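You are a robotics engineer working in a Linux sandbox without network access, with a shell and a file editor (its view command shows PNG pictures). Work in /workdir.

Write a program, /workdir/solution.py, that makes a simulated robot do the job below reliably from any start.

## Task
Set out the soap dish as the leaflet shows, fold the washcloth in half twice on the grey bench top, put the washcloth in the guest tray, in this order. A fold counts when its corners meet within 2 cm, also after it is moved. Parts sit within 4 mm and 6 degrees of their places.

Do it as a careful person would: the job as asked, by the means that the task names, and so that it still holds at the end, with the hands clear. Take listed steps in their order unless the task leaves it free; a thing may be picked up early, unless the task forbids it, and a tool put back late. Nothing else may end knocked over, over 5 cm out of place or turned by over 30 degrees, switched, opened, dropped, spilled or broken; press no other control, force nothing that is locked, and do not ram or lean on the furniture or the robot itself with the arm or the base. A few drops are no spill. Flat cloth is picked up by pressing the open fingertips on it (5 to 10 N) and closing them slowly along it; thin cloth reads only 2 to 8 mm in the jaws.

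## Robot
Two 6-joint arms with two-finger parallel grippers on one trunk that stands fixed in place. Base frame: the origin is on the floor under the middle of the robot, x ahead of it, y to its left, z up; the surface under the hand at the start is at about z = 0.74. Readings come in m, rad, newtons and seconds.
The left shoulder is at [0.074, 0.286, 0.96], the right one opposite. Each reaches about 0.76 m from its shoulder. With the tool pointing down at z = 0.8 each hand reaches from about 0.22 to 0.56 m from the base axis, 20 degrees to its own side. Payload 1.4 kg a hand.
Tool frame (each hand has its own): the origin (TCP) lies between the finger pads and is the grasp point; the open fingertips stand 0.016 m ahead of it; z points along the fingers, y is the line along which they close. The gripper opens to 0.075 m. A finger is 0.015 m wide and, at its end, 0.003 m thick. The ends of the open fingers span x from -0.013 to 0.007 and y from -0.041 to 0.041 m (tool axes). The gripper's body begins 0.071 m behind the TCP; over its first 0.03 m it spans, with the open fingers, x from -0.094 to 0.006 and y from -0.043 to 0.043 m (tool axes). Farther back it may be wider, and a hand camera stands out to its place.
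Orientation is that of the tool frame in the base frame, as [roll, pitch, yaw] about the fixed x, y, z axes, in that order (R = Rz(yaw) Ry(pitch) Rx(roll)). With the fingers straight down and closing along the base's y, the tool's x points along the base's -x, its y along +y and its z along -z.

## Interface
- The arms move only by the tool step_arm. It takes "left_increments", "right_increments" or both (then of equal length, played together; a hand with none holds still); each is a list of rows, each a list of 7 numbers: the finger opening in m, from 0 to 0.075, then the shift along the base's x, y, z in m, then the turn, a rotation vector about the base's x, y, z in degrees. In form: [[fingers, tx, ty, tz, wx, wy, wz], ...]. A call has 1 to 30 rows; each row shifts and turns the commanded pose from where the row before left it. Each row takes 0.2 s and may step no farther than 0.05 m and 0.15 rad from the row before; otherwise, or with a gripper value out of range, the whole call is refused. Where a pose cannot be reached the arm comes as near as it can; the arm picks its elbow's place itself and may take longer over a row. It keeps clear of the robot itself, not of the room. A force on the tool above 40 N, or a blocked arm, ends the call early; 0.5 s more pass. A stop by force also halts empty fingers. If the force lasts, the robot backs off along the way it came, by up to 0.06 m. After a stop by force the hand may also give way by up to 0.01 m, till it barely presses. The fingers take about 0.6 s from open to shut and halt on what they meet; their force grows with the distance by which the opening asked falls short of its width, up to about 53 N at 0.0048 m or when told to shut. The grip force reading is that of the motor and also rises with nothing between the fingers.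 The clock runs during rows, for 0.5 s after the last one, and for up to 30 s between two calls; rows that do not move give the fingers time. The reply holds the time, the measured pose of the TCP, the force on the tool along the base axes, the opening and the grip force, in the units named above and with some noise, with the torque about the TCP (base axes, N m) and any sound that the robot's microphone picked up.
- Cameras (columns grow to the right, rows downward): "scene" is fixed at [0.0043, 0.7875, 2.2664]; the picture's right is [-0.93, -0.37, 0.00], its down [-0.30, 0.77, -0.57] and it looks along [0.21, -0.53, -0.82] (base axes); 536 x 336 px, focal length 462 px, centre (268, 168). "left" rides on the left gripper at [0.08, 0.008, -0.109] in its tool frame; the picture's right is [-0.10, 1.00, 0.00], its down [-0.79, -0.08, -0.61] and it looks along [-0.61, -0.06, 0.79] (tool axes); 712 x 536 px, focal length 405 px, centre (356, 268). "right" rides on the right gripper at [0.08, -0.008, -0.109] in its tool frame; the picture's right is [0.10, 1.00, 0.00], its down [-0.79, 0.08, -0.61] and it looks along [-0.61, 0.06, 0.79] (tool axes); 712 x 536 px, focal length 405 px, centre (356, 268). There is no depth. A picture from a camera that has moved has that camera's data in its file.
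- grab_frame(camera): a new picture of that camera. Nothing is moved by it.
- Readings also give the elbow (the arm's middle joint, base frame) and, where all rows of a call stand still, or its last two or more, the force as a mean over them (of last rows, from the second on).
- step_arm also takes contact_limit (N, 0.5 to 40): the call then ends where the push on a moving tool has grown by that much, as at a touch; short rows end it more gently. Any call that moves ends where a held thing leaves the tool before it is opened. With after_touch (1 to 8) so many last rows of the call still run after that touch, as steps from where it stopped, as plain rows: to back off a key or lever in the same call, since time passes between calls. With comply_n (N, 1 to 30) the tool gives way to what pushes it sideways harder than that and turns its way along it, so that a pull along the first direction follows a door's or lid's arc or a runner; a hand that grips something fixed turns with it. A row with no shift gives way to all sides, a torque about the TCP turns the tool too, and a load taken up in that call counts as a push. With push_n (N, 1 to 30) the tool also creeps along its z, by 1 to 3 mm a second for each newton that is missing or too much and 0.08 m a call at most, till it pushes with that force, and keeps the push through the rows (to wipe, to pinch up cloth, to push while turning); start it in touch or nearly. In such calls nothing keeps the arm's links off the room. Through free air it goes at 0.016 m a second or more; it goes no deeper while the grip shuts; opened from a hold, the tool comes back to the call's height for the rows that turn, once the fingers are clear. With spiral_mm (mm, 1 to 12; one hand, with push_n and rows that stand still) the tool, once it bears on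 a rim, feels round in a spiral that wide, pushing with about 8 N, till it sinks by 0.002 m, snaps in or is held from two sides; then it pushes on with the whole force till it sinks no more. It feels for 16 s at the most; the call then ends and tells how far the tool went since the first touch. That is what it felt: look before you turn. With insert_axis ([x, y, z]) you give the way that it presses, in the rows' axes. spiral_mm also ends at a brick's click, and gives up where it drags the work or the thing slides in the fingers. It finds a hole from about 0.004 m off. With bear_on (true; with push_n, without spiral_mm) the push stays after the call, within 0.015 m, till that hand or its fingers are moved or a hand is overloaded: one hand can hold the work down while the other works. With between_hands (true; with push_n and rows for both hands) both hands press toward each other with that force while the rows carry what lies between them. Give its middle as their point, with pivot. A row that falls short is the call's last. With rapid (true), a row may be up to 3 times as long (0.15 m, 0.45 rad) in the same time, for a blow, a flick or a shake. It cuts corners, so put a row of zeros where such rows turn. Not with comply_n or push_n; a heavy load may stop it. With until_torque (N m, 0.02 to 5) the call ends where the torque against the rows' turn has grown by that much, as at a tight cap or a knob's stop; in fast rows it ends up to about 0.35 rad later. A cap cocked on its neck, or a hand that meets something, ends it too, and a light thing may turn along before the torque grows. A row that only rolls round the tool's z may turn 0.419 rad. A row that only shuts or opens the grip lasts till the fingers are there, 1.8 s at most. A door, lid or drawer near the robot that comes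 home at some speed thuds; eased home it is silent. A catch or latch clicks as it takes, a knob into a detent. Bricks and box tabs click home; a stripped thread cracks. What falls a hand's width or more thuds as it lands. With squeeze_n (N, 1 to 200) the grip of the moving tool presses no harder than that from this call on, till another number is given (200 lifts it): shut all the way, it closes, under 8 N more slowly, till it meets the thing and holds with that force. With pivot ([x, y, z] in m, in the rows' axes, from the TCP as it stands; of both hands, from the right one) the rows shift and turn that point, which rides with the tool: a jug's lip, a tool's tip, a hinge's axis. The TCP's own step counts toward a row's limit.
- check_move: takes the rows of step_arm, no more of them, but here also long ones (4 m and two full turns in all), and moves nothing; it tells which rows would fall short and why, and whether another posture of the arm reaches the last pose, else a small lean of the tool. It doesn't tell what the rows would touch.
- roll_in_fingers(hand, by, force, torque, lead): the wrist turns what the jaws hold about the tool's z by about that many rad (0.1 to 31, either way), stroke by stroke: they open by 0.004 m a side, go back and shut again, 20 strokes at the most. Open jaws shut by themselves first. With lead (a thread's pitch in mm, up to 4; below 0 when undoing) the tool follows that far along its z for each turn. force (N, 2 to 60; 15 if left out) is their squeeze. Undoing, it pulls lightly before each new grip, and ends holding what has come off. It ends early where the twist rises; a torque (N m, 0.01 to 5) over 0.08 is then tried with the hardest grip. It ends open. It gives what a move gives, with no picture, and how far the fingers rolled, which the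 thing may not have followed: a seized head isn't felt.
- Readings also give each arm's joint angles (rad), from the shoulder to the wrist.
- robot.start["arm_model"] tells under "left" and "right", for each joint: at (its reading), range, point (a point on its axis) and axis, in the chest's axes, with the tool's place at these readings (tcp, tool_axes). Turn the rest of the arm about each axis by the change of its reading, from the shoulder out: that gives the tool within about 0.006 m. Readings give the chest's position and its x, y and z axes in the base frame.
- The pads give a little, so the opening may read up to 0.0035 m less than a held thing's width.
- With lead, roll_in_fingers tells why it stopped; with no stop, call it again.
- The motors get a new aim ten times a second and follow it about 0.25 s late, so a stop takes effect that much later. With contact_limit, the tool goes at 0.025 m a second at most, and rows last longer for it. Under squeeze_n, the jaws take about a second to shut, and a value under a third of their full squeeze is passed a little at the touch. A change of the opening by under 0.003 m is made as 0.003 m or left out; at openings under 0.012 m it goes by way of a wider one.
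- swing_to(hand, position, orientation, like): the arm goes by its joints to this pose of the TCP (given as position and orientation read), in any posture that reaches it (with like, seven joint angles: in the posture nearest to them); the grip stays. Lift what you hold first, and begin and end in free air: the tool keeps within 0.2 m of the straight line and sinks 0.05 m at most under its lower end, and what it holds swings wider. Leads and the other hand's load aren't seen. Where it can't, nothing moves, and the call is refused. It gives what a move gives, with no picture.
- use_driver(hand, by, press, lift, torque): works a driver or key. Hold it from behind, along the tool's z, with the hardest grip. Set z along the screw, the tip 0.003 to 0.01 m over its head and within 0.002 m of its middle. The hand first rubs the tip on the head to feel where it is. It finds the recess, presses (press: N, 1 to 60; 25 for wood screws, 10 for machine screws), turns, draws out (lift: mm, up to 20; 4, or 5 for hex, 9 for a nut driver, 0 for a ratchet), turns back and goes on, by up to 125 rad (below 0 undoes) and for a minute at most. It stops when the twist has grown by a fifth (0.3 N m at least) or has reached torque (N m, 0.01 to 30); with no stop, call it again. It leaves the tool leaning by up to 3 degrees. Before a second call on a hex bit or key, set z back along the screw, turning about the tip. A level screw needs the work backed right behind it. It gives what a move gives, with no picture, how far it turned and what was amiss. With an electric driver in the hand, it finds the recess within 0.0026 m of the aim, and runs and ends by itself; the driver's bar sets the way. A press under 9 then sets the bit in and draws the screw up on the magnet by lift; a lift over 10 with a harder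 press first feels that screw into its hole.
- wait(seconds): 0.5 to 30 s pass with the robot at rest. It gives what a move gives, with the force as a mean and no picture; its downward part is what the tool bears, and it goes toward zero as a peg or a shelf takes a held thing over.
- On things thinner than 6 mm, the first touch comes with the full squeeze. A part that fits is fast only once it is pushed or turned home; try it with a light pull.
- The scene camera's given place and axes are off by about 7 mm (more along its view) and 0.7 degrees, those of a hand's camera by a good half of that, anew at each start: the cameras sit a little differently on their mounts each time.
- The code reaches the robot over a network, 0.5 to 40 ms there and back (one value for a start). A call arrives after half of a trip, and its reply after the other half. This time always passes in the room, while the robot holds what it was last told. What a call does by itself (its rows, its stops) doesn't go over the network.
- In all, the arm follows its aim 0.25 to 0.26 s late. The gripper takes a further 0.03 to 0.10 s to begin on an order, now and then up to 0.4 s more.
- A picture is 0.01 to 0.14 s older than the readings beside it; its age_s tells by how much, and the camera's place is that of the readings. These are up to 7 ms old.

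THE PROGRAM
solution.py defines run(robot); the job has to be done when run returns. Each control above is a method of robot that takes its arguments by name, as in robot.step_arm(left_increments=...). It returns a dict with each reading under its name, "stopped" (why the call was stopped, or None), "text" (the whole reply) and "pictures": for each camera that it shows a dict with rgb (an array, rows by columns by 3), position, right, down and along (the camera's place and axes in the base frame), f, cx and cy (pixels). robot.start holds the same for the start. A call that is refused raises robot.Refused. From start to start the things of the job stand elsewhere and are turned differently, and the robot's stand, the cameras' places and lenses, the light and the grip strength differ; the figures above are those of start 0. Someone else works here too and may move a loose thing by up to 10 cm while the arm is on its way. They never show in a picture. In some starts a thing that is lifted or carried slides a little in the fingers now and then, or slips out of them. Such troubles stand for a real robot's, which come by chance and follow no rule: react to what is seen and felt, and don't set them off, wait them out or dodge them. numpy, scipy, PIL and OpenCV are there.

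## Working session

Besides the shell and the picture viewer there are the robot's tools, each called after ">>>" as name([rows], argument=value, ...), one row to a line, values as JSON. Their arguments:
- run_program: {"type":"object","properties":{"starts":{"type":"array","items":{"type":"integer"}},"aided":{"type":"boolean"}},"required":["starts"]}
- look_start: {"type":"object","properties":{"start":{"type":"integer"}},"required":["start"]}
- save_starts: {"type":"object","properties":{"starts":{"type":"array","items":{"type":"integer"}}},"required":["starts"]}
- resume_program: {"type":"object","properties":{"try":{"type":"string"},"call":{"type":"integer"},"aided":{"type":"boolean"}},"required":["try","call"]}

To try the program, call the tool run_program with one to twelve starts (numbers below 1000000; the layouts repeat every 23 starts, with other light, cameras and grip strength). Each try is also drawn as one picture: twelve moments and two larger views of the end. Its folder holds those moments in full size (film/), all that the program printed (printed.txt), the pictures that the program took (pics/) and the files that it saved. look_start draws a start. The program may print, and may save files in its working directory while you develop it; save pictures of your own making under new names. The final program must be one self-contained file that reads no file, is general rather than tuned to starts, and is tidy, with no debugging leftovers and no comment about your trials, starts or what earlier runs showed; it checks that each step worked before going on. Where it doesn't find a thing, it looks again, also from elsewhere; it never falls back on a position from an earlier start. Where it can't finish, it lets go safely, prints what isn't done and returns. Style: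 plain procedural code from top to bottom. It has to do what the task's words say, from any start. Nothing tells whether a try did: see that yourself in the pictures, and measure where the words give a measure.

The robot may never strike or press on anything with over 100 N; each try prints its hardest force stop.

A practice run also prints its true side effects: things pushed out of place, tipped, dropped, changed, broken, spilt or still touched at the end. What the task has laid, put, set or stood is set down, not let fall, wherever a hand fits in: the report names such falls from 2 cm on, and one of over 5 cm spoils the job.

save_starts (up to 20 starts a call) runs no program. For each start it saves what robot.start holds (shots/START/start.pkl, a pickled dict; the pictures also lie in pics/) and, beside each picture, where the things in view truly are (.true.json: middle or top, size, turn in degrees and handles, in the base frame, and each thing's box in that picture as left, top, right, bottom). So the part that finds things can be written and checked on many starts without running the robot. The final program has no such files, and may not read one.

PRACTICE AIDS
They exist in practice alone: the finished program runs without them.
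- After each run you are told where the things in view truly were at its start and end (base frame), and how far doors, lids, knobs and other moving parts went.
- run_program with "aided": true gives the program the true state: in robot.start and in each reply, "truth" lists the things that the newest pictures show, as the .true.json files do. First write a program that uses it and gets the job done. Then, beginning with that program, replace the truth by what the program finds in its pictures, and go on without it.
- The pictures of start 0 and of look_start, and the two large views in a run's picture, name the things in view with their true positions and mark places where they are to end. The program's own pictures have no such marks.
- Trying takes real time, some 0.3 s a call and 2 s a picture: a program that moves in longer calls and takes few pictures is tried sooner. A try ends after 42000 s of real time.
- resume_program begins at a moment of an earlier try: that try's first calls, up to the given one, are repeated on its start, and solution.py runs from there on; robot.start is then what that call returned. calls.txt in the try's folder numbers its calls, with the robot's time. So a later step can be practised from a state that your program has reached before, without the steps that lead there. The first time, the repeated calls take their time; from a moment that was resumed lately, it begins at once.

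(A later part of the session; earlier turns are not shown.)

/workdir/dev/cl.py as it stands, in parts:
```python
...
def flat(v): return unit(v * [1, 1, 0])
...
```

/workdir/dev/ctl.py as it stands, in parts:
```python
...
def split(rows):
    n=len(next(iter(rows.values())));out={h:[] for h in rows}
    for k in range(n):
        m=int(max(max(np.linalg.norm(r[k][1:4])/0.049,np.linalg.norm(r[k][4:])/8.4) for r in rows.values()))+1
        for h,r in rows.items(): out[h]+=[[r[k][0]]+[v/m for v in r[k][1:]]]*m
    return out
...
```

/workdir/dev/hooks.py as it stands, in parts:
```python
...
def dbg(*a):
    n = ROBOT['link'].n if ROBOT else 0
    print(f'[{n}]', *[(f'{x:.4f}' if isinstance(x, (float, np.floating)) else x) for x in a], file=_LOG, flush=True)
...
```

```bash
cd /workdir; for s in 115 118 96 120 121 122 123 124 125; do echo "=== $s"; awk '/CHECKPOINT flat/{f=1} f' runs/043_start$s/dbg.txt | grep -E "CLOTH (look|pinched|draped|gripped|mid|down)|BOX|overhang|far corner|\] mid|end down|CHECKPOINT|end grip" | cut -c1-230 | head -40; done > /tmp/o.txt; wc /tmp/o.txt; sed -n 1,75p /tmp/o.txt
```

```text
  157  2918 15184 /tmp/o.txt
=== 115
[544] CHECKPOINT flat call 544 cpu 44.1060
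[559] CLOTH pinched [[521, 176, 3], [514, -101, 3], [275, -96, 3], [283, 180, 3]] d03 238 d12 239 d01 277 d23 276 d02 367 d13 364 open 0.9000 top 0.0180 w [0.0066, 0.0066] t 777.0000
[566] CLOTH draped [[458, 176, 9], [458, -101, 8], [452, -101, 3], [451, 175, 3]] d03 9 d12 8 d01 277 d23 276 d02 277 d13 276 open 0.5100 top 0.0240 w [0.0049, 0.0038] t 787.5000
[580] CLOTH look 1 [[458, 176, 9], [459, -101, 8], [452, -101, 3], [451, 175, 3]] d03 9 d12 9 d01 277 d23 276 d02 277 d13 276 open 0.5200 top 0.0200 w [0.0, 0.0] t 820.0000
[580] BOX 1 (0.4021 0.0362 0.7400 | 0.7) size [141. 280.] stray 4 gaps [1. 5. 4. 0.] corners [[334, -103], [475, -104], [470, 177], [329, 175]] 0.5323 
[581] CHECKPOINT half call 581 cpu 45.4735
[585] overhang -0.1245 0.3020
[595] overhang 0.0249 0.3020
[599] far corner -1 [0.4706 0.0445] [0.9354 0.0647] 
[603] far corner 1 [0.4748 0.3274] [0.0693 0.0439] 
[603] end grip 55.0000 10.0000
[610] CLOTH gripped [[460, 319, 16], [457, 46, 8], [450, 46, 3], [452, 318, 12]] d03 9 d12 9 d01 273 d23 272 d02 273 d13 272 open 0.5100 top 0.0200 w [0.0042, 0.0] t 874.4000
[610] end gripped  
[615] CLOTH mid [[463, 89, 73], [457, 46, 8], [450, 46, 3], [455, 96, 79]] d03 12 d12 9 d01 78 d23 91 d02 83 d13 87 open 0.2800 top 0.0790 w [0.0042, 0.0] t 883.5000
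[615] mid [ 1.5259 -0.0874  0.8495] [0.4749 0.3274 0.74  ] [0.4715 0.0444 0.74  ] [0.4258 0.308  0.74  ] [0.4247 0.0663 0.74  ]  
[618] CLOTH down [[455, 61, 39], [454, 40, 8], [448, 40, 3], [446, 67, 44]] d03 12 d12 8 d01 37 d23 49 d02 42 d13 46 open 0.2700 top 0.0440 w [0.0042, 0.0] t 885.8000
[618] end down [-4.1346  7.856   4.8047]  
=== 118
[467] CHECKPOINT flat call 467 cpu 35.9875
[482] CLOTH pinched [[581, 156, 6], [578, -121, 4], [354, -122, 4], [342, 157, 3]] d03 239 d12 224 d01 277 d23 279 d02 359 d13 365 open 0.8800 top 0.0210 w [0.0061, 0.0056] t 811.3000
[489] CLOTH draped [[455, 160, 14], [459, -117, 10], [461, -109, 4], [452, 168, 6]] d03 12 d12 10 d01 277 d23 277 d02 269 d13 285 open 0.4800 top 0.0260 w [0.0034, 0.005] t 821.0000
[502] CLOTH look 1 [[456, 160, 14], [459, -116, 10], [461, -109, 4], [453, 168, 5]] d03 12 d12 9 d01 276 d23 277 d02 269 d13 284 open 0.5100 top 0.0220 w [0.0, 0.0] t 852.6000
[502] BOX 1 (0.3950 0.0226 0.7400 | -0.0) size [138. 282.] stray 6 gaps [4. 3. 9. 1.] corners [[324, -118], [464, -120], [464, 165], [328, 162]] 0.5250 
[503] CHECKPOINT half call 503 cpu 37.3706
[507] overhang -0.1358 0.3000
[517] overhang 0.0244 0.3000
[521] far corner -1 [0.4705 0.0377] [ 1.982  -0.9206] 
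[525] far corner 1 [0.475  0.3241] [-0.8621  3.1374] 
[525] end grip 55.0000 10.0000
[532] CLOTH gripped [[463, 318, 16], [467, 47, 11], [469, 54, 4], [457, 326, 10]] d03 12 d12 10 d01 271 d23 272 d02 264 d13 279 open 0.4900 top 0.0220 w [0.0046, 0.0] t 907.7000
[532] end gripped  
=== 96
[492] CHECKPOINT flat call 492 cpu 40.9641
[510] CLOTH pinched [[306, -135, 4], [535, -114, 4], [509, 162, 3], [281, 138, 3]] d03 274 d12 277 d01 230 d23 229 d02 360 d13 358 open 0.8700 top 0.0210 w [0.0063, 0.0044] t 840.4000
[517] CLOTH draped [[479, -120, 3], [468, -113, 12], [459, 164, 8], [478, 158, 9]] d03 278 d12 277 d01 16 d23 20 d02 285 d13 271 open 0.5000 top 0.0250 w [0.0048, 0.0041] t 850.9000
[531] CLOTH look 1 [[479, -120, 3], [468, -112, 13], [460, 164, 8], [478, 157, 8]] d03 277 d12 276 d01 17 d23 19 d02 285 d13 269 open 0.5200 top 0.0180 w [0.0, 0.0] t 883.5000
[531] BOX 1 (0.3992 0.0246 0.7400 | 1.0) size [139. 283.] stray 6 gaps [4. 3. 7. 3.] corners [[331, -120], [468, -113], [469, 167], [329, 165]] 0.5326 
[532] CHECKPOINT half call 532 cpu 42.3688
[536] overhang -0.1889 0.3560
[548] overhang 0.0205 0.3560
[552] far corner -1 [0.4763 0.0898] [4.573  1.9144] 
[556] far corner 1 [0.4823 0.3744] [0.9371 3.0388] 
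[556] end grip 55.0000 10.0000
[562] CLOTH gripped [[489, 89, 4], [479, 98, 13], [473, 368, 19], [490, 360, 13]] d03 271 d12 270 d01 16 d23 20 d02 280 d13 262 open 0.5200 top 0.0190 w [0.0041, 0.0] t 940.1000
[562] end gripped  
=== 120
[454] CHECKPOINT flat call 454 cpu 39.6400
[471] CLOTH pinched [[527, 273, 3], [517, -3, 3], [287, 4, 3], [301, 281, 5]] d03 226 d12 230 d01 276 d23 277 d02 361 d13 357 open 0.8500 top 0.0250 w [0.0061, 0.0042] t 787.4000
[478] CLOTH draped [[477, 258, 11], [448, -18, 3], [482, 4, 11], [464, 279, 4]] d03 26 d12 41 d01 278 d23 276 d02 254 d13 297 open 0.5100 top 0.0260 w [0.0038, 0.0042] t 797.7000
[492] CLOTH look 1 [[477, 257, 10], [449, -18, 3], [482, 4, 11], [465, 279, 4]] d03 26 d12 40 d01 277 d23 276 d02 253 d13 297 open 0.5300 top 0.0190 w [0.0, 0.0] t 829.9000
[492] BOX 1 (0.4032 0.1295 0.7400 | 1.9) size [141. 279.] stray 10 gaps [ 4. 11.  9.  1.] corners [[330, -13], [478, -6], [469, 274], [335, 264]] 0.5340 
[493] CHECKPOINT half call 493 cpu 41.0713
[497] overhang -0.1291 0.4000
[511] overhang 0.0169 0.4000
[515] far corner -1 [0.4829 0.1336] [4.0233 9.072 ] 
[519] far corner 1 [0.4862 0.4168] [4.961  9.0627] 
[519] end grip 55.0000 25.0000
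=== 121
[369] CHECKPOINT flat call 369 cpu 34.9129
[384] CLOTH pinched [[557, 192, 3], [550, -84, 3], [318, -81, 5], [328, 196, 4]] d03 229 d12 232 d01 276 d23 277 d02 363 d13 357 open 0.8700 top 0.0190 w [0.0042, 0.0049] t 628.3000
[391] CLOTH draped [[443, 198, 8], [453, -77, 8], [458, -84, 3], [448, 196, 3]] d03 7 d12 10 d01 275 d23 280 d02 282 d13 273 open 0.4900 top 0.0260 w [0.0042, 0.0042] t 638.1000
[405] CLOTH look 1 [[443, 198, 8], [453, -77, 8], [459, -83, 3], [448, 196, 3]] d03 7 d12 10 d01 275 d23 279 d02 281 d13 273 open 0.5300 top 0.0130 w [0.0, 0.0] t 670.7000
[405] BOX 1 (0.3940 0.0562 0.7400 | 2.2) size [137. 279.] stray 7 gaps [4. 4. 6. 3.] corners [[331, -85], [468, -81], [457, 199], [320, 192]] 0.5167 
[406] CHECKPOINT half call 406 cpu 36.4439
[410] overhang -0.1529 0.3500
[422] overhang 0.0244 0.3500
[426] far corner -1 [0.4704 0.0907] [2.9997 1.2639] 
[430] far corner 1 [0.4736 0.3747] [1.0397 1.0397] 
[430] end grip 55.0000 10.0000
[438] CLOTH gripped [[453, 371, 14], [459, 99, 8], [465, 92, 3], [458, 370, 5]] d03 10 d12 10 d01 272 d23 278 d02 279 d13 271 open 0.5200 top 0.0200 w [0.0046, 0.0] t 727.8000
[438] end gripped  
[443] CLOTH mid [[457, 136, 72], [459, 98, 8], [465, 92, 3], [464, 145, 73]] d03 11 d12 10 d01 74 d23 88 d02 82 d13 80 open 0.2800 top 0.0730 w [0.0046, 0.0] t 736.7000
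[443] mid [ 0.6984 -0.8703  1.2071] [0.4746 0.3757 0.74  ] [0.4734 0.0895 0.74  ] [0.4206 0.3526 0.74  ] [0.4216 0.115  0.74  ]  
[446] CLOTH down [[454, 102, 32], [456, 93, 8], [461, 87, 3], [461, 109, 34]] d03 10 d12 9 d01 26 d23 38 d02 33 d13 31 open 0.2600 top 0.0340 w [0.0046, 0.0] t 738.9000
```

```bash
cd /workdir; cat > dev/f8.py <<'E'
import re,sys,glob,ast,numpy as np
# fold 1: how each side's two corners moved in the pinch, and the result
for run in sys.argv[1:]:
  for d in sorted(glob.glob(f'/workdir/runs/{run}_start*')):
    L=open(d+'/dbg.txt').read().split('\n'); flat=None
    for l in L:
        m=re.match(r'\[(\d+)\] CLOTH (look 0|pinched|draped) (\[\[.*?\]\])',l)
        if m:
            c=np.array(ast.literal_eval(m[3]))[:,:2]
            if m[2]=='look 0': flat=c; 
            elif m[2]=='pinched': pin=c; n=m[1]
            elif flat is not None and 'pin' in globals() and pin is not None:
                mid=flat.mean(0); o={}
                for i in range(4): o[('F' if flat[i,0]>mid[0] else 'N')+('L' if flat[i,1]>mid[1] else 'R')]=i
                if len(o)<4: pin=None; continue
                ax=(flat[o['FL']]+flat[o['FR']]-flat[o['NL']]-flat[o['NR']]); ax=ax/np.linalg.norm(ax)
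                s=f"{d.split('/')[-1]:14s} call {n:>4}"
                for side in 'LR':
                    f,nr=o['F'+side],o['N'+side]
                    s+=f" | {side}: len {np.linalg.norm(flat[f]-flat[nr]):.0f} far {(pin[f]-flat[f])@ax:4.0f} near {(pin[nr]-flat[nr])@ax:3.0f} -> near-far {str((c[nr]-c[f]).tolist()):10s}"
                print(s,box[:75]); pin=None
        m=re.match(r'\[(\d+)\] BOX 0 \(.*?\) (.*) corners',l)
        if m: box=m[2]
E
python3 dev/f8.py 041 042 043
```

```text
041_start70    call  483 | L: len 274 far  -14 near  19 -> near-far [-6, 4]    | R: len 261 far  -19 near  21 -> near-far [1, 4]     size [276. 279.] stray 5 gaps [3. 4. 6. 5.]
041_start72    call  405 | L: len 270 far  -19 near  15 -> near-far [-3, -2]   | R: len 273 far  -14 near  20 -> near-far [-5, -2]   size [277. 277.] stray 5 gaps [0. 4. 2. 3.]
041_start74    call  368 | L: len 270 far  -20 near  22 -> near-far [-6, 5]    | R: len 273 far  -18 near  21 -> near-far [2, 5]     size [276. 276.] stray 6 gaps [5. 6. 2. 2.]
041_start76    call  430 | L: len 272 far  -19 near  14 -> near-far [-6, -1]   | R: len 272 far  -18 near  19 -> near-far [-1, 0]    size [277. 277.] stray 3 gaps [2. 5. 2. 4.]
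041_start77    call  428 | L: len 275 far  -17 near  24 -> near-far [-4, 3]    | R: len 270 far  -20 near  17 -> near-far [1, 1]     size [276. 275.] stray 4 gaps [2. 6. 1. 2.]
041_start77    call  643 | L: len 271 far  -18 near  16 -> near-far [0, 1]     | R: len 275 far  -24 near  25 -> near-far [2, 0]     size [277. 278.] stray 4 gaps [4. 2. 4. 1.]
041_start79    call  413 | L: len 273 far  -24 near  16 -> near-far [4, -2]    | R: len 273 far  -17 near  17 -> near-far [-2, 0]    size [276. 277.] stray 7 gaps [7. 4. 3. 4.]
041_start80    call  605 | L: len 270 far  -22 near  20 -> near-far [-57, -6]  | R: len 272 far  -16 near  25 -> near-far [-56, 0]   size [273. 275.] stray 5 gaps [0. 4. 3. 1.]
041_start83    call  458 | L: len 276 far  -16 near  24 -> near-far [0, -3]    | R: len 266 far  -13 near  24 -> near-far [-7, -4]   size [274. 278.] stray 4 gaps [5. 5. 4. 5.]
041_start83    call  597 | L: len 270 far  -18 near  16 -> near-far [1, 2]     | R: len 274 far  -18 near  20 -> near-far [1, 5]     size [276. 279.] stray 3 gaps [2. 4. 4. 2.]
041_start85    call  462 | L: len 273 far   -6 near  25 -> near-far [-4, 9]    | R: len 272 far  -22 near  22 -> near-far [4, 9]     size [278. 275.] stray 7 gaps [7. 6. 3. 1.]
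041_start87    call  482 | L: len 270 far  -12 near  19 -> near-far [-4, -1]   | R: len 270 far  -14 near  16 -> near-far [-1, 0]    size [276. 280.] stray 5 gaps [3. 5. 7. 1.]
041_start89    call  546 | L: len 272 far  -15 near  37 -> near-far [-2, 7]    | R: len 275 far  -17 near  27 -> near-far [9, 9]     size [279. 279.] stray 5 gaps [2. 3. 3. 6.]
042_start101   call  361 | L: len 259 far  -12 near  21 -> near-far [1, 0]     | R: len 272 far  -18 near  26 -> near-far [-2, -1]   size [274. 269.] stray 6 gaps [0. 6. 5. 2.]
042_start104   call  409 | L: len 274 far  -14 near  18 -> near-far [-9, -1]   | R: len 269 far  -17 near  19 -> near-far [-7, -1]   size [276. 277.] stray 6 gaps [3. 5. 3. 1.]
042_start105   call  377 | L: len 267 far  -15 near  13 -> near-far [-7, 5]    | R: len 272 far  -19 near  29 -> near-far [-6, 6]    size [278. 278.] stray 7 gaps [7. 5. 2. 4.]
042_start107   call  419 | L: len 276 far  -18 near  16 -> near-far [-7, -1]   | R: len 273 far  -16 near  16 -> near-far [-7, 2]    size [278. 278.] stray 4 gaps [1. 3. 3. 3.]
042_start109   call  438 | L: len 271 far  -19 near  12 -> near-far [-6, 11]   | R: len 274 far  -18 near  24 -> near-far [4, 10]    size [278. 276.] stray 4 gaps [4. 4. 3. 3.]
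042_start111   call  439 | L: len 275 far   -3 near  32 -> near-far [-10, -2]  | R: len 268 far  -18 near  19 -> near-far [-8, -2]   size [275. 275.] stray 5 gaps [1. 5. 2. 3.]
042_start114   call  504 | L: len 274 far  -12 near  19 -> near-far [-9, -1]   | R: len 271 far  -17 near  18 -> near-far [-6, 0]    size [278. 277.] stray 4 gaps [1. 3. 4. 4.]
042_start90    call  466 | L: len 273 far  -30 near  24 -> near-far [-3, 1]    | R: len 273 far  -14 near  21 -> near-far [-5, -1]   size [277. 277.] stray 4 gaps [2. 4. 4. 5.]
042_start92    call  394 | L: len 272 far  -14 near  28 -> near-far [-11, 0]   | R: len 273 far  -16 near  22 -> near-far [-7, 4]    size [277. 280.] stray 5 gaps [6. 6. 5. 3.]
042_start92    call  641 | L: len 268 far   -6 near  23 -> near-far [-6, -3]   | R: len 278 far  -20 near  22 -> near-far [-5, -3]   size [275. 277.] stray 7 gaps [3. 2. 1. 1.]
042_start94    call  508 | L: len 274 far  -17 near  18 -> near-far [-11, 1]   | R: len 271 far  -15 near  20 -> near-far [-12, 0]   size [276. 276.] stray 5 gaps [4. 4. 3. 2.]
042_start98    call  467 | L: len 262 far  -23 near  13 -> near-far [5, 13]    | R: len 278 far  -21 near  15 -> near-far [30, 10]   size [275. 271.] stray 6 gaps [3. 8. 4. 5.]
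043_start115   call  559 | L: len 273 far  -15 near  20 -> near-far [-7, -1]   | R: len 270 far  -14 near  17 -> near-far [-6, 0]    size [278. 278.] stray 3 gaps [3. 3. 4. 2.]
043_start118   call  482 | L: len 272 far  -14 near  19 -> near-far [-3, 8]    | R: len 265 far  -16 near  25 -> near-far [2, 8]     size [276. 278.] stray 3 gaps [3. 2. 5. 3.]
043_start120   call  471 | L: len 274 far  -15 near  33 -> near-far [-13, 21]  | R: len 227 far  -18 near -21 -> near-far [34, 22]   size [269. 276.] stray 7 gaps [4. 8. 2. 7.]
043_start121   call  384 | L: len 272 far  -18 near  25 -> near-far [5, -2]    | R: len 270 far  -21 near  17 -> near-far [5, -7]    size [275. 271.] stray 4 gaps [1. 5. 5. 3.]
043_start122   call  388 | L: len 274 far  -17 near  17 -> near-far [-6, -1]   | R: len 274 far  -14 near  24 -> near-far [-7, 3]    size [278. 276.] stray 6 gaps [6. 4. 1. 4.]
043_start122   call  483 | L: len 271 far  -17 near  23 -> near-far [1, -6]    | R: len 271 far   -9 near  21 -> near-far [-5, -3]   size [275. 275.] stray 4 gaps [1. 2. 0. 3.]
043_start123   call  438 | L: len 276 far  -27 near  31 -> near-far [-4, 9]    | R: len 267 far  -19 near   8 -> near-far [20, 8]    size [278. 274.] stray 4 gaps [2. 4. 3. 3.]
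043_start124   call  574 | L: len 258 far  -11 near   5 -> near-far [22, -7]   | R: len 272 far  -22 near  22 -> near-far [6, -9]    size [271. 268.] stray 8 gaps [6. 7. 4. 2.]
043_start125   call  356 | L: len 274 far  -27 near  22 -> near-far [3, -5]    | R: len 273 far  -16 near  21 -> near-far [-6, -2]   size [277. 279.] stray 5 gaps [6. 3. 3. 5.]
043_start96    call  510 | L: len 269 far  -25 near  15 -> near-far [19, -6]   | R: len 266 far  -22 near  15 -> near-far [11, -7]   size [275. 278.] stray 5 gaps [4. 3. 3. 6.]
```

```bash
cd /workdir; cat dev/pick.py dev/crop.py; for s in 121 123 125; do grep -E "LOOK|CORNERS" runs/043_start$s/dbg.txt | cut -c1-200; done; ls runs/043_start121/pics | tail -30 | tr '\n' ' '
```

```text
from lib import *
# usage: pick.py cols scale run:n run:n ...   (n = call number, nearest at or before)
ims=[];lab=[]
for a in sys.argv[3:]:
    run,n=a.split(':'); d=f'/workdir/runs/{run}'
    vs=pickle.load(open(d+'/views.pkl','rb'))[1]
    files=[f for f in sorted(glob.glob(d+'/pics/*.png'),key=lambda f:int(os.path.basename(f).split('_')[0])) if not os.path.basename(f).startswith('000')]
    for m in n.split(','):
        i=max(i for i,v in enumerate(vs) if v['n']<=int(m))
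        ims.append(np.clip(cv2.imread(files[i])*1.2,0,255).astype(np.uint8));lab.append(f"{run} {vs[i]['n']} {vs[i]['camera']}")
mont(ims,int(sys.argv[1]),float(sys.argv[2]),lab,'/workdir/view/m.png')
from lib import *
# usage: crop.py cols zoom half run:n,n ...  crops round the true open corner, contrast stretched
ims=[];lab=[]
zoom=float(sys.argv[2]);half=int(sys.argv[3])
for a in sys.argv[4:]:
    run,n=a.split(':'); vs=load_run(run)
    for m in n.split(','):
        c=[v for v in vs if v['n']<=int(m) and v['camera']!='scene']; v=c[-1]
        C=np.array(v['truth']['washcloth']['own_corners']); u=project(v,C); c0=u.mean(0).astype(int)
        pad=cv2.copyMakeBorder(v['rgb'][...,::-1],400,400,400,400,cv2.BORDER_CONSTANT)
        im=pad[c0[1]+400-half:c0[1]+400+half,c0[0]+400-half:c0[0]+400+half]
        im=cv2.resize(im,None,fx=zoom,fy=zoom,interpolation=cv2.INTER_CUBIC)
        im=np.clip(im*1.4,0,255).astype(np.uint8)
        for p in (u-c0+half+0.5)*zoom: cv2.circle(im,tuple(p.round().astype(int).tolist()),2,(0,0,255),-1)
        ims.append(im);lab.append(f"{run} {v['n']} {v['camera']}")
mont(ims,int(sys.argv[1]),1.0,lab,'/workdir/view/m.png')
[461] CORNERS quarter x [1,-3,-2,4] y [-8,-2,0,9] z [3,8,16,24] xy 17 top 33 w 0.0 0.0
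[465] LOOK top
[468] LOOK side
[491] CORNERS left shut x [1,-3,-2,5] y [-8,-2,0,9] z [3,8,16,24] xy 17 top 43 w 0.0077 0.0
[497] CORNERS propped x [9,-9,-2,2] y [-5,-4,-2,11] z [3,11,18,25] xy 19 top 106 w 0.0077 0.0701
[504] CORNERS right shut x [10,-7,-2,0] y [-2,-6,-2,11] z [30,38,38,36] xy 18 top 41 w 0.0077 0.0088
[511] CORNERS hanging x [11,-9,-2,0] y [-4,-5,-1,10] z [226,232,229,222] xy 20 top 232 w 0.0396 0.0088
[531] CORNERS quarter x [-15,5,5,6] y [-9,-3,4,9] z [4,5,10,17] xy 28 top 35 w 0.0 0.0
[535] LOOK top
[538] LOOK side
[562] CORNERS left shut x [-15,5,5,6] y [-9,-3,4,9] z [4,5,10,18] xy 28 top 36 w 0.0086 0.0
[571] CORNERS propped x [-20,7,6,6] y [-10,-4,3,9] z [9,3,9,16] xy 32 top 97 w 0.0086 0.0698
[578] CORNERS right shut x [-21,3,11,7] y [2,-5,-2,4] z [27,18,28,37] xy 32 top 39 w 0.0086 0.0086
[440] CORNERS quarter x [-7,0,3,5] y [-5,-3,-2,12] z [3,8,20,22] xy 21 top 37 w 0.0 0.0
[444] LOOK top
[447] LOOK side
[471] CORNERS left shut x [-7,0,3,5] y [-6,-3,-3,12] z [3,8,19,22] xy 22 top 34 w 0.0055 0.0
[519] CORNERS left shut x [-6,-1,3,5] y [-6,-3,-3,12] z [3,8,19,22] xy 21 top 35 w 0.0082 0.0
[529] CORNERS propped x [-9,-1,6,3] y [-7,-4,-2,14] z [3,7,17,20] xy 24 top 97 w 0.0082 0.0702
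512_right.json 512_right.png 515_right.json 515_right.png 518_right.json 518_right.png 522_right.json 522_right.png 527_left.json 527_left.png 533_left.json 533_left.png 535_left.json 535_left.png 536_scene.json 536_scene.png 541_right.json 541_right.png 542_scene.json 542_scene.png 544_right.json 544_right.png 548_right.json 548_right.png 549_scene.json 549_scene.png 555_right.json 555_right.png 556_scene.json 556_scene.png 
```

```bash
cd /workdir/dev; python3 crop.py 3 2 130 043_start121:465 043_start123:535 043_start125:444 043_start121:468 043_start123:538 043_start125:447
```

```text
(no output)
```

View /workdir/view/m.png

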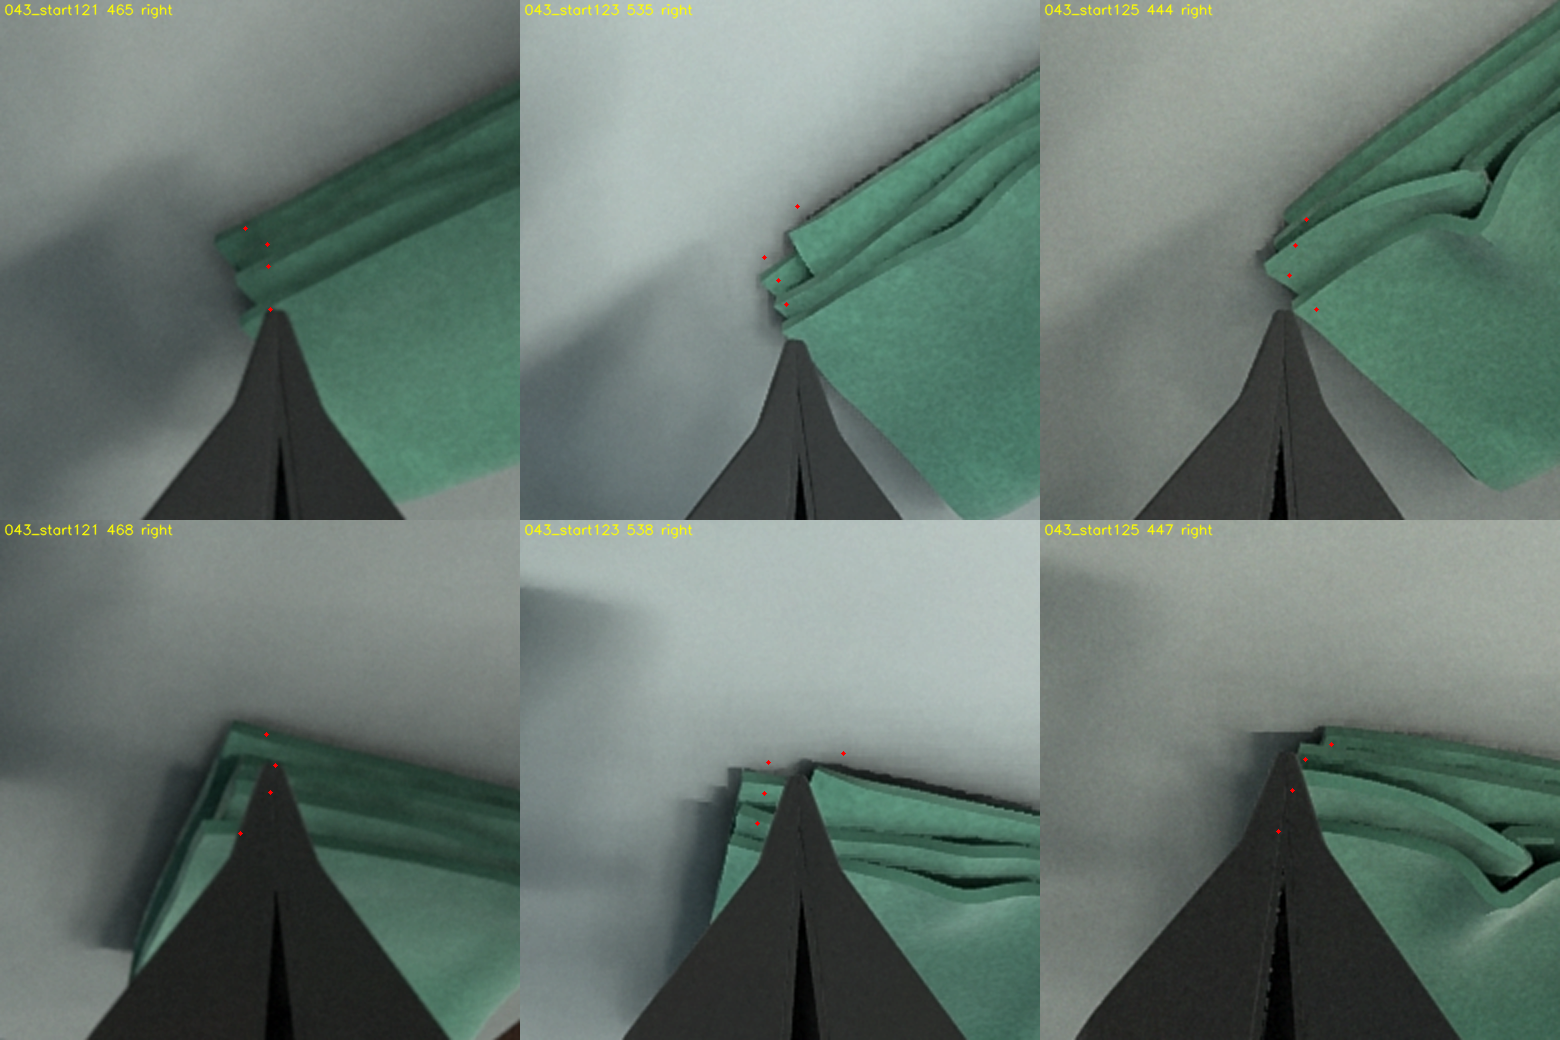

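```bash
cd /workdir; for d in runs/042_start* runs/041_start*; do grep -m1 -E "CORNERS quarter" $d/dbg.txt | sed "s|^|$(basename $d) |" | cut -c1-110; done; diff <(sed -n '/^def fold_second/,/^def fold_again/p' src_before_043/50_cloth.py) <(sed -n '/^def fold_second/,/^def fold_again/p' src/50_cloth.py); sed -n '/^def fold_second/,/^def fold_again/p' src_before_042/50_cloth.py;  sed -n '76,157p' /tmp/o.txt | grep -E "===|mid|down|gripped \[|look 2" | cut -c1-150
```

```text
042_start101 [449] CORNERS quarter x [-3,-1,1,3] y [-1,-1,-2,4] z [3,9,18,27] xy 8 top 32 w 0.0 0.0
042_start104 [483] CORNERS quarter x [-6,1,6,0] y [-3,-3,0,7] z [3,8,15,23] xy 12 top 31 w 0.0 0.0
042_start105 [466] CORNERS quarter x [-2,3,2,-5] y [2,-5,-1,5] z [3,8,16,21] xy 13 top 30 w 0.0 0.0
042_start107 [507] CORNERS quarter x [-5,2,4,0] y [-1,-4,-4,9] z [3,7,16,22] xy 14 top 28 w 0.0 0.0
042_start109 [514] CORNERS quarter x [8,3,-2,-8] y [4,-6,1,1] z [3,4,18,23] xy 16 top 30 w 0.0 0.0
042_start111 [518] CORNERS quarter x [1,7,-1,-8] y [10,12,-16,-7] z [3,8,11,19] xy 29 top 38 w 0.0 0.0
042_start114 [598] CORNERS quarter x [-3,3,2,-2] y [0,0,-5,5] z [3,7,18,23] xy 11 top 32 w 0.0 0.0
042_start90 [540] CORNERS quarter x [-4,0,2,1] y [4,4,-8,1] z [3,8,14,21] xy 13 top 33 w 0.0 0.0
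042_start92 [479] CORNERS quarter x [-6,1,8,-3] y [1,-5,-3,6] z [3,8,17,22] xy 13 top 29 w 0.0 0.0
042_start94 [582] CORNERS quarter x [-1,10,-1,-9] y [1,0,-6,4] z [3,9,18,24] xy 19 top 38 w 0.0 0.0
042_start98 [545] CORNERS quarter x [12,-17,0,6] y [4,-6,3,-2] z [3,7,11,20] xy 31 top 30 w 0.0 0.0
041_start70 [546] CORNERS quarter x [5,4,-2,-7] y [8,4,-12,0] z [3,9,17,26] xy 21 top 31 w 0.0 0.0
041_start72 [469] CORNERS quarter x [-1,4,-1,-3] y [3,5,-10,4] z [3,8,15,29] xy 16 top 33 w 0.0 0.0
041_start74 [446] CORNERS quarter x [21,15,-11,-25] y [-17,2,9,7] z [3,3,258,259] xy 52 top 263 w 0.0065 0.0
041_start76 [500] CORNERS quarter x [-2,-1,3,-1] y [2,3,-7,4] z [3,9,17,24] xy 12 top 33 w 0.0 0.0
041_start77 [489] CORNERS quarter x [6,-8,4,-2] y [45,-48,39,-37] z [3,4,7,11] xy 94 top 24 w 0.0 0.0
041_start79 [477] CORNERS quarter x [-2,1,0,2] y [5,5,-11,0] z [3,9,17,23] xy 16 top 33 w 0.0 0.0
041_start80 [686] CORNERS quarter x [-28,50,38,-62] y [-20,25,-11,6] z [-737,-737,-729,-694] xy 114 top -677 w
041_start85 [533] CORNERS quarter x [5,0,0,-5] y [5,-3,-2,1] z [3,8,18,25] xy 11 top 29 w 0.0 0.0
041_start87 [560] CORNERS quarter x [3,4,-2,-6] y [-1,-2,-4,7] z [3,9,19,26] xy 13 top 30 w 0.0 0.0
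041_start89 [606] CORNERS quarter x [7,0,-3,-5] y [18,11,-15,-15] z [3,8,9,16] xy 35 top 31 w 0.0 0.0
6,9c6,9
<     corners, way = box["corners"], -box["pose"][1][:, 1]
<     start, end = (corners[far] + 0.05 * unit(corners[near] - corners[far]) for far, near in ((2, 3), (1, 0)))
<     depth = min(start[1] - BENCH["left"] - 0.003, 0.016)
<     upright = take_end(start + depth * way, way)
---
>     ahead, way = box["pose"][1][:, 0], -box["pose"][1][:, 1]
>     last, first = far_corner(box, -1), far_corner(box, 1)
>     depth = min(first[1] - BENCH["left"] - 0.003, 0.016)
>     upright = take_end(first + depth * way - 0.05 * ahead, way)
12,24c12,23
<     radius = SIDE / 2 - depth
<     arc = [(-0.97, 0.25, -45), (-0.5, 0.72, -15), (0, 0.85, 10), (0.5, 0.68, 30), (0.8, 0.38, 45)]
<     stops = [((start + end) / 2 + radius * (along * way + height * UP), tilt) for along, height, tilt in arc]
<     stops.append((end - (depth + 0.002) * way + 0.018 * UP, 50))
<     glide([{"left": tipped((point, upright), -way, tilt * DEG)} for point, tilt in stops], 0.013)
<     for guess in (0.01, 0.0, 0.0):
<         ahead = holds_cloth(["left"]) and edge_ahead(way)
<         short = ahead - depth + 0.004 if ahead else guess
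<         if short < 0.003:
<             break
<         position, axes = hand_pose("left")
<         glide([{"left": (position + min(short, 0.02) * way, axes)}], 0.006, touching=True)
<     dbg("end down", look("left") and "", cloth_log("down"))
---
>     start = hand_pose("left")[0] * [1, 1, 0] + BENCH_Z * UP
>     end = last + (start - first) @ ahead * ahead - (start - first) @ way * way + 0.002 * (ahead - way)
>     radius = np.linalg.norm(end - start) / 2
> 
>     def at(along, height, tilt):
>         return {"left": tipped(((start + end) / 2 + along * (end - start) / 2 + height * radius * UP, upright), -way, tilt * DEG)}
> 
>     glide([at(-0.97, 0.25, -45), at(-0.5, 0.72, -15), at(0, 0.85, 10), at(0.5, 0.68, 30), at(0.7, 0.52, 42)], 0.013)
>     settle("left", tip_pose("left", lifted_joints("left", at(0.7, 0.52, 42)["left"])), 0.002)
>     dbg("mid", (hand_pose("left")[0] - at(0.7, 0.52, 42)["left"][0]) * 1000, first, last, start, end, look("left") and "", cloth_log("mid"))
>     glide([at(*TRY.get("arc", (0.82, 0.38, 45))), at(1, 0.15, 50)], 0.01)
>     dbg("end down", (hand_pose("left")[0] - at(1, 0.15, 50)["left"][0]) * 1000, look("left") and "", cloth_log("down"))
def fold_second(box):
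    """Takes both layers of the strip's end where it stands out over the edge, and lays it on the other end."""
    box = over_the_edge(box)
    if not box:
        return False
    corners, way = box["corners"], -box["pose"][1][:, 1]
    start, end = (corners[far] + 0.058 * unit(corners[near] - corners[far]) for far, near in ((2, 3), (1, 0)))
    radius = SIDE / 2 - 0.018
    for tilt, lean in product(np.array([55, 50, 45]) * DEG, np.array([10, 15, 20, 25]) * DEG):
        upright = tool_axes(yaw_of(box["pose"][1]), lean)
        grip = tipped((start + 0.018 * way + 0.005 * UP, upright), way, tilt)
        if in_reach("left", [grip, (grip[0] - 0.05 * way, grip[1])], 0.08):
            break
    dbg("end grip", tilt / DEG, lean / DEG)
    ARM["left"]["grip"] = 0.07
    travel("left", (grip[0] - 0.05 * way + 0.01 * UP, grip[1]), 0.84)
    poise({"left": grip})
    shut_slowly(["left"])
    ARM["left"]["grip"] = 0.0
    dbg("end gripped", look("left") and "", cloth_log("gripped"))
    if ARM["left"]["width"] < 0.0015:
        release(["left"])
        return False
    arc = [(-0.97, 0.25, -45), (-0.5, 0.72, -15), (0, 0.85, 10), (0.5, 0.68, 30), (0.85, 0.38, 45)]
    stops = [((start + end) / 2 + radius * (along * way + height * UP), tilt) for along, height, tilt in arc]
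    stops.append((end - 0.008 * way + 0.018 * UP, 50))
    glide([{"left": tipped((point, upright), -way, tilt * DEG)} for point, tilt in stops], 0.013)
    dbg("end down", look("left") and "", cloth_log("down"))
    held = holds_cloth(["left"])
    release(["left"], 0.016)
    return held


def fold_again(outline, folds):
[446] end down [-1.1449  3.8104  5.8976]  
[459] CLOTH look 2 [[451, 89, 16], [450, 87, 8], [454, 81, 3], [457, 98, 24]] d03 13 d12 9 d01 8 d23 27 d02 16 d13 21 open 0.2700 top 0.0330 w [0.0, 0
=== 122
=== 123
[498] CLOTH gripped [[470, 318, 14], [453, 43, 4], [473, 50, 5], [464, 325, 9]] d03 10 d12 21 d01 276 d23 275 d02 268 d13 282 open 0.5200 top 0.0170 w
[505] CLOTH mid [[466, 79, 64], [453, 43, 4], [473, 50, 5], [465, 89, 72]] d03 13 d12 21 d01 71 d23 78 d02 66 d13 83 open 0.2700 top 0.0730 w [0.004, 
[505] mid [-0.4195  0.4913 -1.2747] [0.4787 0.338  0.74  ] [0.478  0.0484 0.74  ] [0.4244 0.3169 0.74  ] [0.4258 0.0717 0.74  ]  
[508] CLOTH down [[465, 55, 36], [450, 38, 4], [471, 44, 5], [461, 57, 43]] d03 8 d12 22 d01 39 d23 41 d02 33 d13 45 open 0.2700 top 0.0430 w [0.004, 
[508] end down [-1.7835  5.1443  7.4284]  
[529] CLOTH look 2 [[470, 51, 10], [450, 38, 4], [470, 44, 5], [471, 56, 17]] d03 9 d12 21 d01 25 d23 17 d02 9 d13 31 open 0.2700 top 0.0350 w [0.0, 0
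=== 124
[636] CLOTH gripped [[457, 427, 9], [480, 163, 9], [485, 155, 3], [475, 428, -6]] d03 23 d12 11 d01 265 d23 273 d02 274 d13 265 open 0.5200 top 0.0160
[641] CLOTH mid [[456, 190, 75], [480, 163, 9], [485, 155, 3], [472, 214, 79]] d03 29 d12 11 d01 75 d23 97 d02 85 d13 87 open 0.2800 top 0.0790 w [0.0
[641] mid [0.3483 0.6171 1.7703] [0.4827 0.433  0.74  ] [0.4775 0.1403 0.74  ] [0.4368 0.4191 0.74  ] [0.4338 0.1569 0.74  ]  
[644] CLOTH down [[458, 149, 28], [479, 163, 10], [485, 155, 3], [473, 159, 34]] d03 19 d12 12 d01 31 d23 33 d02 37 d13 25 open 0.2600 top 0.0340 w [0
[644] end down [0.8753 0.7403 4.0643]  
=== 125
[407] CLOTH gripped [[464, 317, 14], [468, 46, 11], [462, 43, 5], [467, 315, 8]] d03 7 d12 9 d01 271 d23 272 d02 274 d13 269 open 0.5000 top 0.0190 w 
[414] CLOTH mid [[468, 86, 75], [468, 46, 11], [462, 43, 5], [472, 93, 74]] d03 8 d12 9 d01 75 d23 86 d02 82 d13 79 open 0.2700 top 0.0750 w [0.0039, 
[414] mid [-0.1258  1.2283  0.839 ] [0.4747 0.319  0.74  ] [0.4746 0.0337 0.74  ] [0.4283 0.3009 0.74  ] [0.4308 0.0552 0.74  ]  
[417] CLOTH down [[467, 55, 40], [467, 43, 11], [461, 40, 5], [471, 63, 40]] d03 9 d12 9 d01 31 d23 43 d02 39 d13 35 open 0.2600 top 0.0400 w [0.0039,
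[417] end down [0.1627 5.318  5.1657]  
[438] CLOTH look 2 [[469, 39, 20], [466, 38, 8], [459, 36, 3], [471, 53, 22]] d03 14 d12 9 d01 12 d23 28 d02 20 d13 21 open 0.2700 top 0.0370 w [0.0, 
[495] CLOTH look 2 [[471, 40, 19], [468, 39, 8], [462, 36, 3], [473, 54, 22]] d03 14 d12 8 d01 11 d23 28 d02 19 d13 21 open 0.2700 top 0.0340 w [0.0, 
```

```bash
cd /workdir; for d in runs/042_start* runs/043_start12[135] runs/041_start{70,72,76,79,85,87}; do echo -n "$(basename $d | sed 's/_start/\//') "; awk '/CORNERS stowed/{print; exit} /CORNERS (quarter|propped|right shut|hanging)/{print}' $d/dbg.txt | head -5 | sed -E 's/.*CORNERS ([a-z])[a-z ]* x (\[[^]]*\]) y (\[[^]]*\]).*xy ([0-9]+).*/\1 x\2y\3=\4/' | tr '\n' ' '; echo; done
```

```text
042/101 q x[-3,-1,1,3]y[-1,-1,-2,4]=8 p x[0,-4,2,1]y[-1,-3,-2,6]=10 r x[2,-3,0,1]y[0,-4,-4,7]=12 h x[4,-4,-2,2]y[-1,-5,-1,7]=13 s x[0,-2,-1,3]y[-5,-6,-2,13]=21 
042/104 q x[-6,1,6,0]y[-3,-3,0,7]=12 p x[-3,1,8,-6]y[-4,-4,-1,9]=17 r x[-14,5,13,-3]y[6,-7,-4,4]=29 h x[-11,4,11,-4]y[-3,-5,1,6]=22 s x[-8,-2,10,0]y[-6,-12,1,16]=28 
042/105 q x[-2,3,2,-5]y[2,-5,-1,5]=13 p x[1,4,4,-9]y[0,-6,0,8]=19 r x[3,7,3,-12]y[-3,-9,4,8]=25 h x[4,8,2,-14]y[-8,-5,5,8]=25 s x[1,7,2,-10]y[-8,-15,7,16]=35 
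042/107 q x[-5,2,4,0]y[-1,-4,-4,9]=14 p x[-5,1,4,1]y[-2,-4,-4,10]=14 r x[-3,3,4,-4]y[-1,-7,-3,11]=19 h x[-2,4,4,-5]y[-8,-9,3,14]=24 s x[-5,3,3,-1]y[-6,-9,-2,17]=26 
042/109 q x[8,3,-2,-8]y[4,-6,1,1]=16 p x[17,-1,-2,-16]y[4,-8,0,3]=33 r x[16,-2,3,-18]y[-7,-5,-3,14]=40 h x[19,-2,3,-19]y[-8,-8,8,7]=41 s x[12,4,0,-16]y[-3,-16,1,17]=39 
042/111 q x[1,7,-1,-8]y[10,12,-16,-7]=29 p x[12,18,-19,-11]y[4,5,-10,3]=40 r x[-4,6,7,-8]y[2,-1,-7,5]=19 h x[-3,6,5,-9]y[-3,-3,-2,7]=18 s x[-3,8,3,-9]y[-1,-1,-7,8]=19 
042/114 q x[-3,3,2,-2]y[0,0,-5,5]=11 p x[-3,4,5,-5]y[0,0,-5,6]=15 r x[-13,-2,13,1]y[7,3,-9,1]=31 h x[-8,2,9,-3]y[2,-5,-2,6]=17 s x[-5,0,6,0]y[-2,-7,-3,12]=19 
042/90 q x[-4,0,2,1]y[4,4,-8,1]=13 p x[-3,2,7,-7]y[2,2,-7,4]=18 r x[-4,3,9,-7]y[1,-2,-5,6]=19 h x[-3,5,6,-8]y[-4,-5,0,8]=18 s x[-5,0,7,-1]y[0,-4,-5,9]=16 
042/92 q x[-6,1,8,-3]y[1,-5,-3,6]=13 p x[-6,1,11,-6]y[-1,-5,-2,8]=19 r x[-8,4,12,-8]y[-3,-7,1,9]=22 h x[-6,5,12,-10]y[-9,-8,6,11]=24 s x[-6,0,11,-5]y[-7,-12,4,15]=27 
042/94 q x[-1,10,-1,-9]y[1,0,-6,4]=19 p x[6,11,-7,-9]y[-3,-6,-3,14]=28 r x[16,22,19,-57]y[-2,-8,-11,21]=84 h x[18,23,18,-58]y[-14,-17,-1,33]=96 s x[3,16,-4,-16]y[-10,-10,5,15]=41 
042/96 
042/98 q x[12,-17,0,6]y[4,-6,3,-2]=31 p x[25,-27,0,3]y[7,-4,-1,-3]=53 r x[21,-30,2,6]y[2,1,0,-3]=51 h x[14,-27,6,8]y[-15,3,6,7]=45 s x[19,-24,-1,6]y[2,-15,6,7]=47 
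043/121 q x[1,-3,-2,4]y[-8,-2,0,9]=17 p x[9,-9,-2,2]y[-5,-4,-2,11]=19 r x[10,-7,-2,0]y[-2,-6,-2,11]=18 h x[11,-9,-2,0]y[-4,-5,-1,10]=20 
043/123 q x[-15,5,5,6]y[-9,-3,4,9]=28 p x[-20,7,6,6]y[-10,-4,3,9]=32 r x[-21,3,11,7]y[2,-5,-2,4]=32 
043/125 q x[-7,0,3,5]y[-5,-3,-2,12]=21 p x[-9,-1,6,3]y[-7,-4,-2,14]=24 
041/70 q x[5,4,-2,-7]y[8,4,-12,0]=21 p x[6,5,-3,-8]y[6,2,-12,3]=20 r x[3,6,-2,-7]y[2,-1,-8,7]=16 h x[2,7,-2,-7]y[-11,-2,3,11]=24 s x[2,6,-3,-6]y[1,-3,-8,10]=18 
041/72 q x[-1,4,-1,-3]y[3,5,-10,4]=16 p x[-2,3,0,-2]y[1,3,-10,7]=17 r x[-8,7,2,-1]y[5,-1,-9,4]=17 h x[-6,7,1,-1]y[-3,-2,-1,6]=13 s x[-2,0,1,1]y[-5,-6,-4,15]=21 
041/76 q x[-2,-1,3,-1]y[2,3,-7,4]=12 p x[-1,0,2,0]y[0,1,-8,6]=14 r x[-6,1,5,1]y[-1,0,-5,7]=13 h x[32,-9,-9,-13]y[-44,10,13,21]=78 s x[33,-12,-9,-12]y[129,-46,-50,-34]=184 
041/79 q x[-2,1,0,2]y[5,5,-11,0]=16 p x[-2,1,1,-1]y[3,4,-11,3]=15 r x[-3,2,2,0]y[1,1,-8,6]=14 h x[-2,3,1,-2]y[-5,-2,-2,9]=14 s x[-3,0,1,2]y[-1,-4,-7,11]=18 
041/85 q x[5,0,0,-5]y[5,-3,-2,1]=11 p x[14,-6,-2,-5]y[6,-4,-3,1]=22 r x[13,-10,0,-3]y[4,1,-3,-1]=23 h x[16,-10,-1,-5]y[1,-2,-1,2]=26 s x[12,-4,-5,-4]y[2,-12,-1,11]=23 
041/87 q x[3,4,-2,-6]y[-1,-2,-4,7]=13 p x[2,4,-1,-5]y[-2,-3,-5,9]=15 r x[1,7,-2,-6]y[0,-2,-5,6]=15 h x[2,8,-4,-5]y[-5,-2,0,8]=17 s x[-1,6,-1,-4]y[-4,-8,-3,15]=25 
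```

```bash
cd /workdir; for d in runs/042_start* runs/043_start12[135] runs/041_start{70,72,76,79,85,87}; do echo -n "$(basename $d | sed 's/_start/\//') "; grep -m3 -E "\] layers|CORNERS propped" $d/dbg.txt | sed -E 's/CORNERS propped.*z (\[[^]]*\]).*/p z\1/' | tr '\n' ' ';  echo; done; cd dev; python3 pick.py 3 0.73 043_start121:490,496,500 043_start123:561,570,574
```

```text
042/101 [480] layers left 0.0045   [523] layers left 0.0080   [532] p z[3,11,23,30] 
042/104 [510] layers left 0.0080   [520] p z[3,8,13,24] [527] layers right 0.0086   
042/105 [489] layers left 0.0077   [496] p z[3,8,17,29] [503] layers right 0.0084   
042/107 [531] layers left 0.0080   [541] p z[3,7,16,26] [548] layers right 0.0085   
042/109 [541] layers left 0.0074   [551] p z[3,5,19,29] [558] layers right 0.0093   
042/111 [541] layers left 0.0088   [551] p z[3,7,20,35] [558] layers right 0.0088   
042/114 [623] layers left 0.0080   [632] p z[3,6,17,25] [639] layers right 0.0087   
042/90 [564] layers left 0.0072   [571] p z[3,7,13,23] [578] layers right 0.0087   
042/92 [505] layers left 0.0076   [514] p z[3,7,14,23] [521] layers right 0.0086   
042/94 [605] layers left 0.0070   [612] p z[3,8,17,39] [619] layers right 0.0100   
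042/96 
042/98 [571] layers left 0.0086   [577] p z[3,8,10,17] [584] layers right 0.0086   
043/121 [491] layers left 0.0077   [497] p z[3,11,18,25] [504] layers right 0.0088   
043/123 [562] layers left 0.0086   [571] p z[9,3,9,16] [578] layers right 0.0086   
043/125 [471] layers left 0.0055   [519] layers left 0.0082   [529] p z[3,7,17,20] 
041/70 [571] layers left 0.0080   [581] p z[3,9,17,25] [588] layers right 0.0086   
041/72 [493] layers left 0.0088   [502] p z[3,7,17,25] [509] layers right 0.0085   
041/76 [528] layers left 0.0070   [538] p z[3,9,16,22] [545] layers right 0.0067   
041/79 [502] layers left 0.0073   [508] p z[3,8,17,22] [515] layers right 0.0083   
041/85 [556] layers left 0.0078   [565] p z[3,7,16,24] [572] layers right 0.0085   
041/87 [588] layers left 0.0076   [598] p z[3,9,18,27] [605] layers right 0.0087   
```

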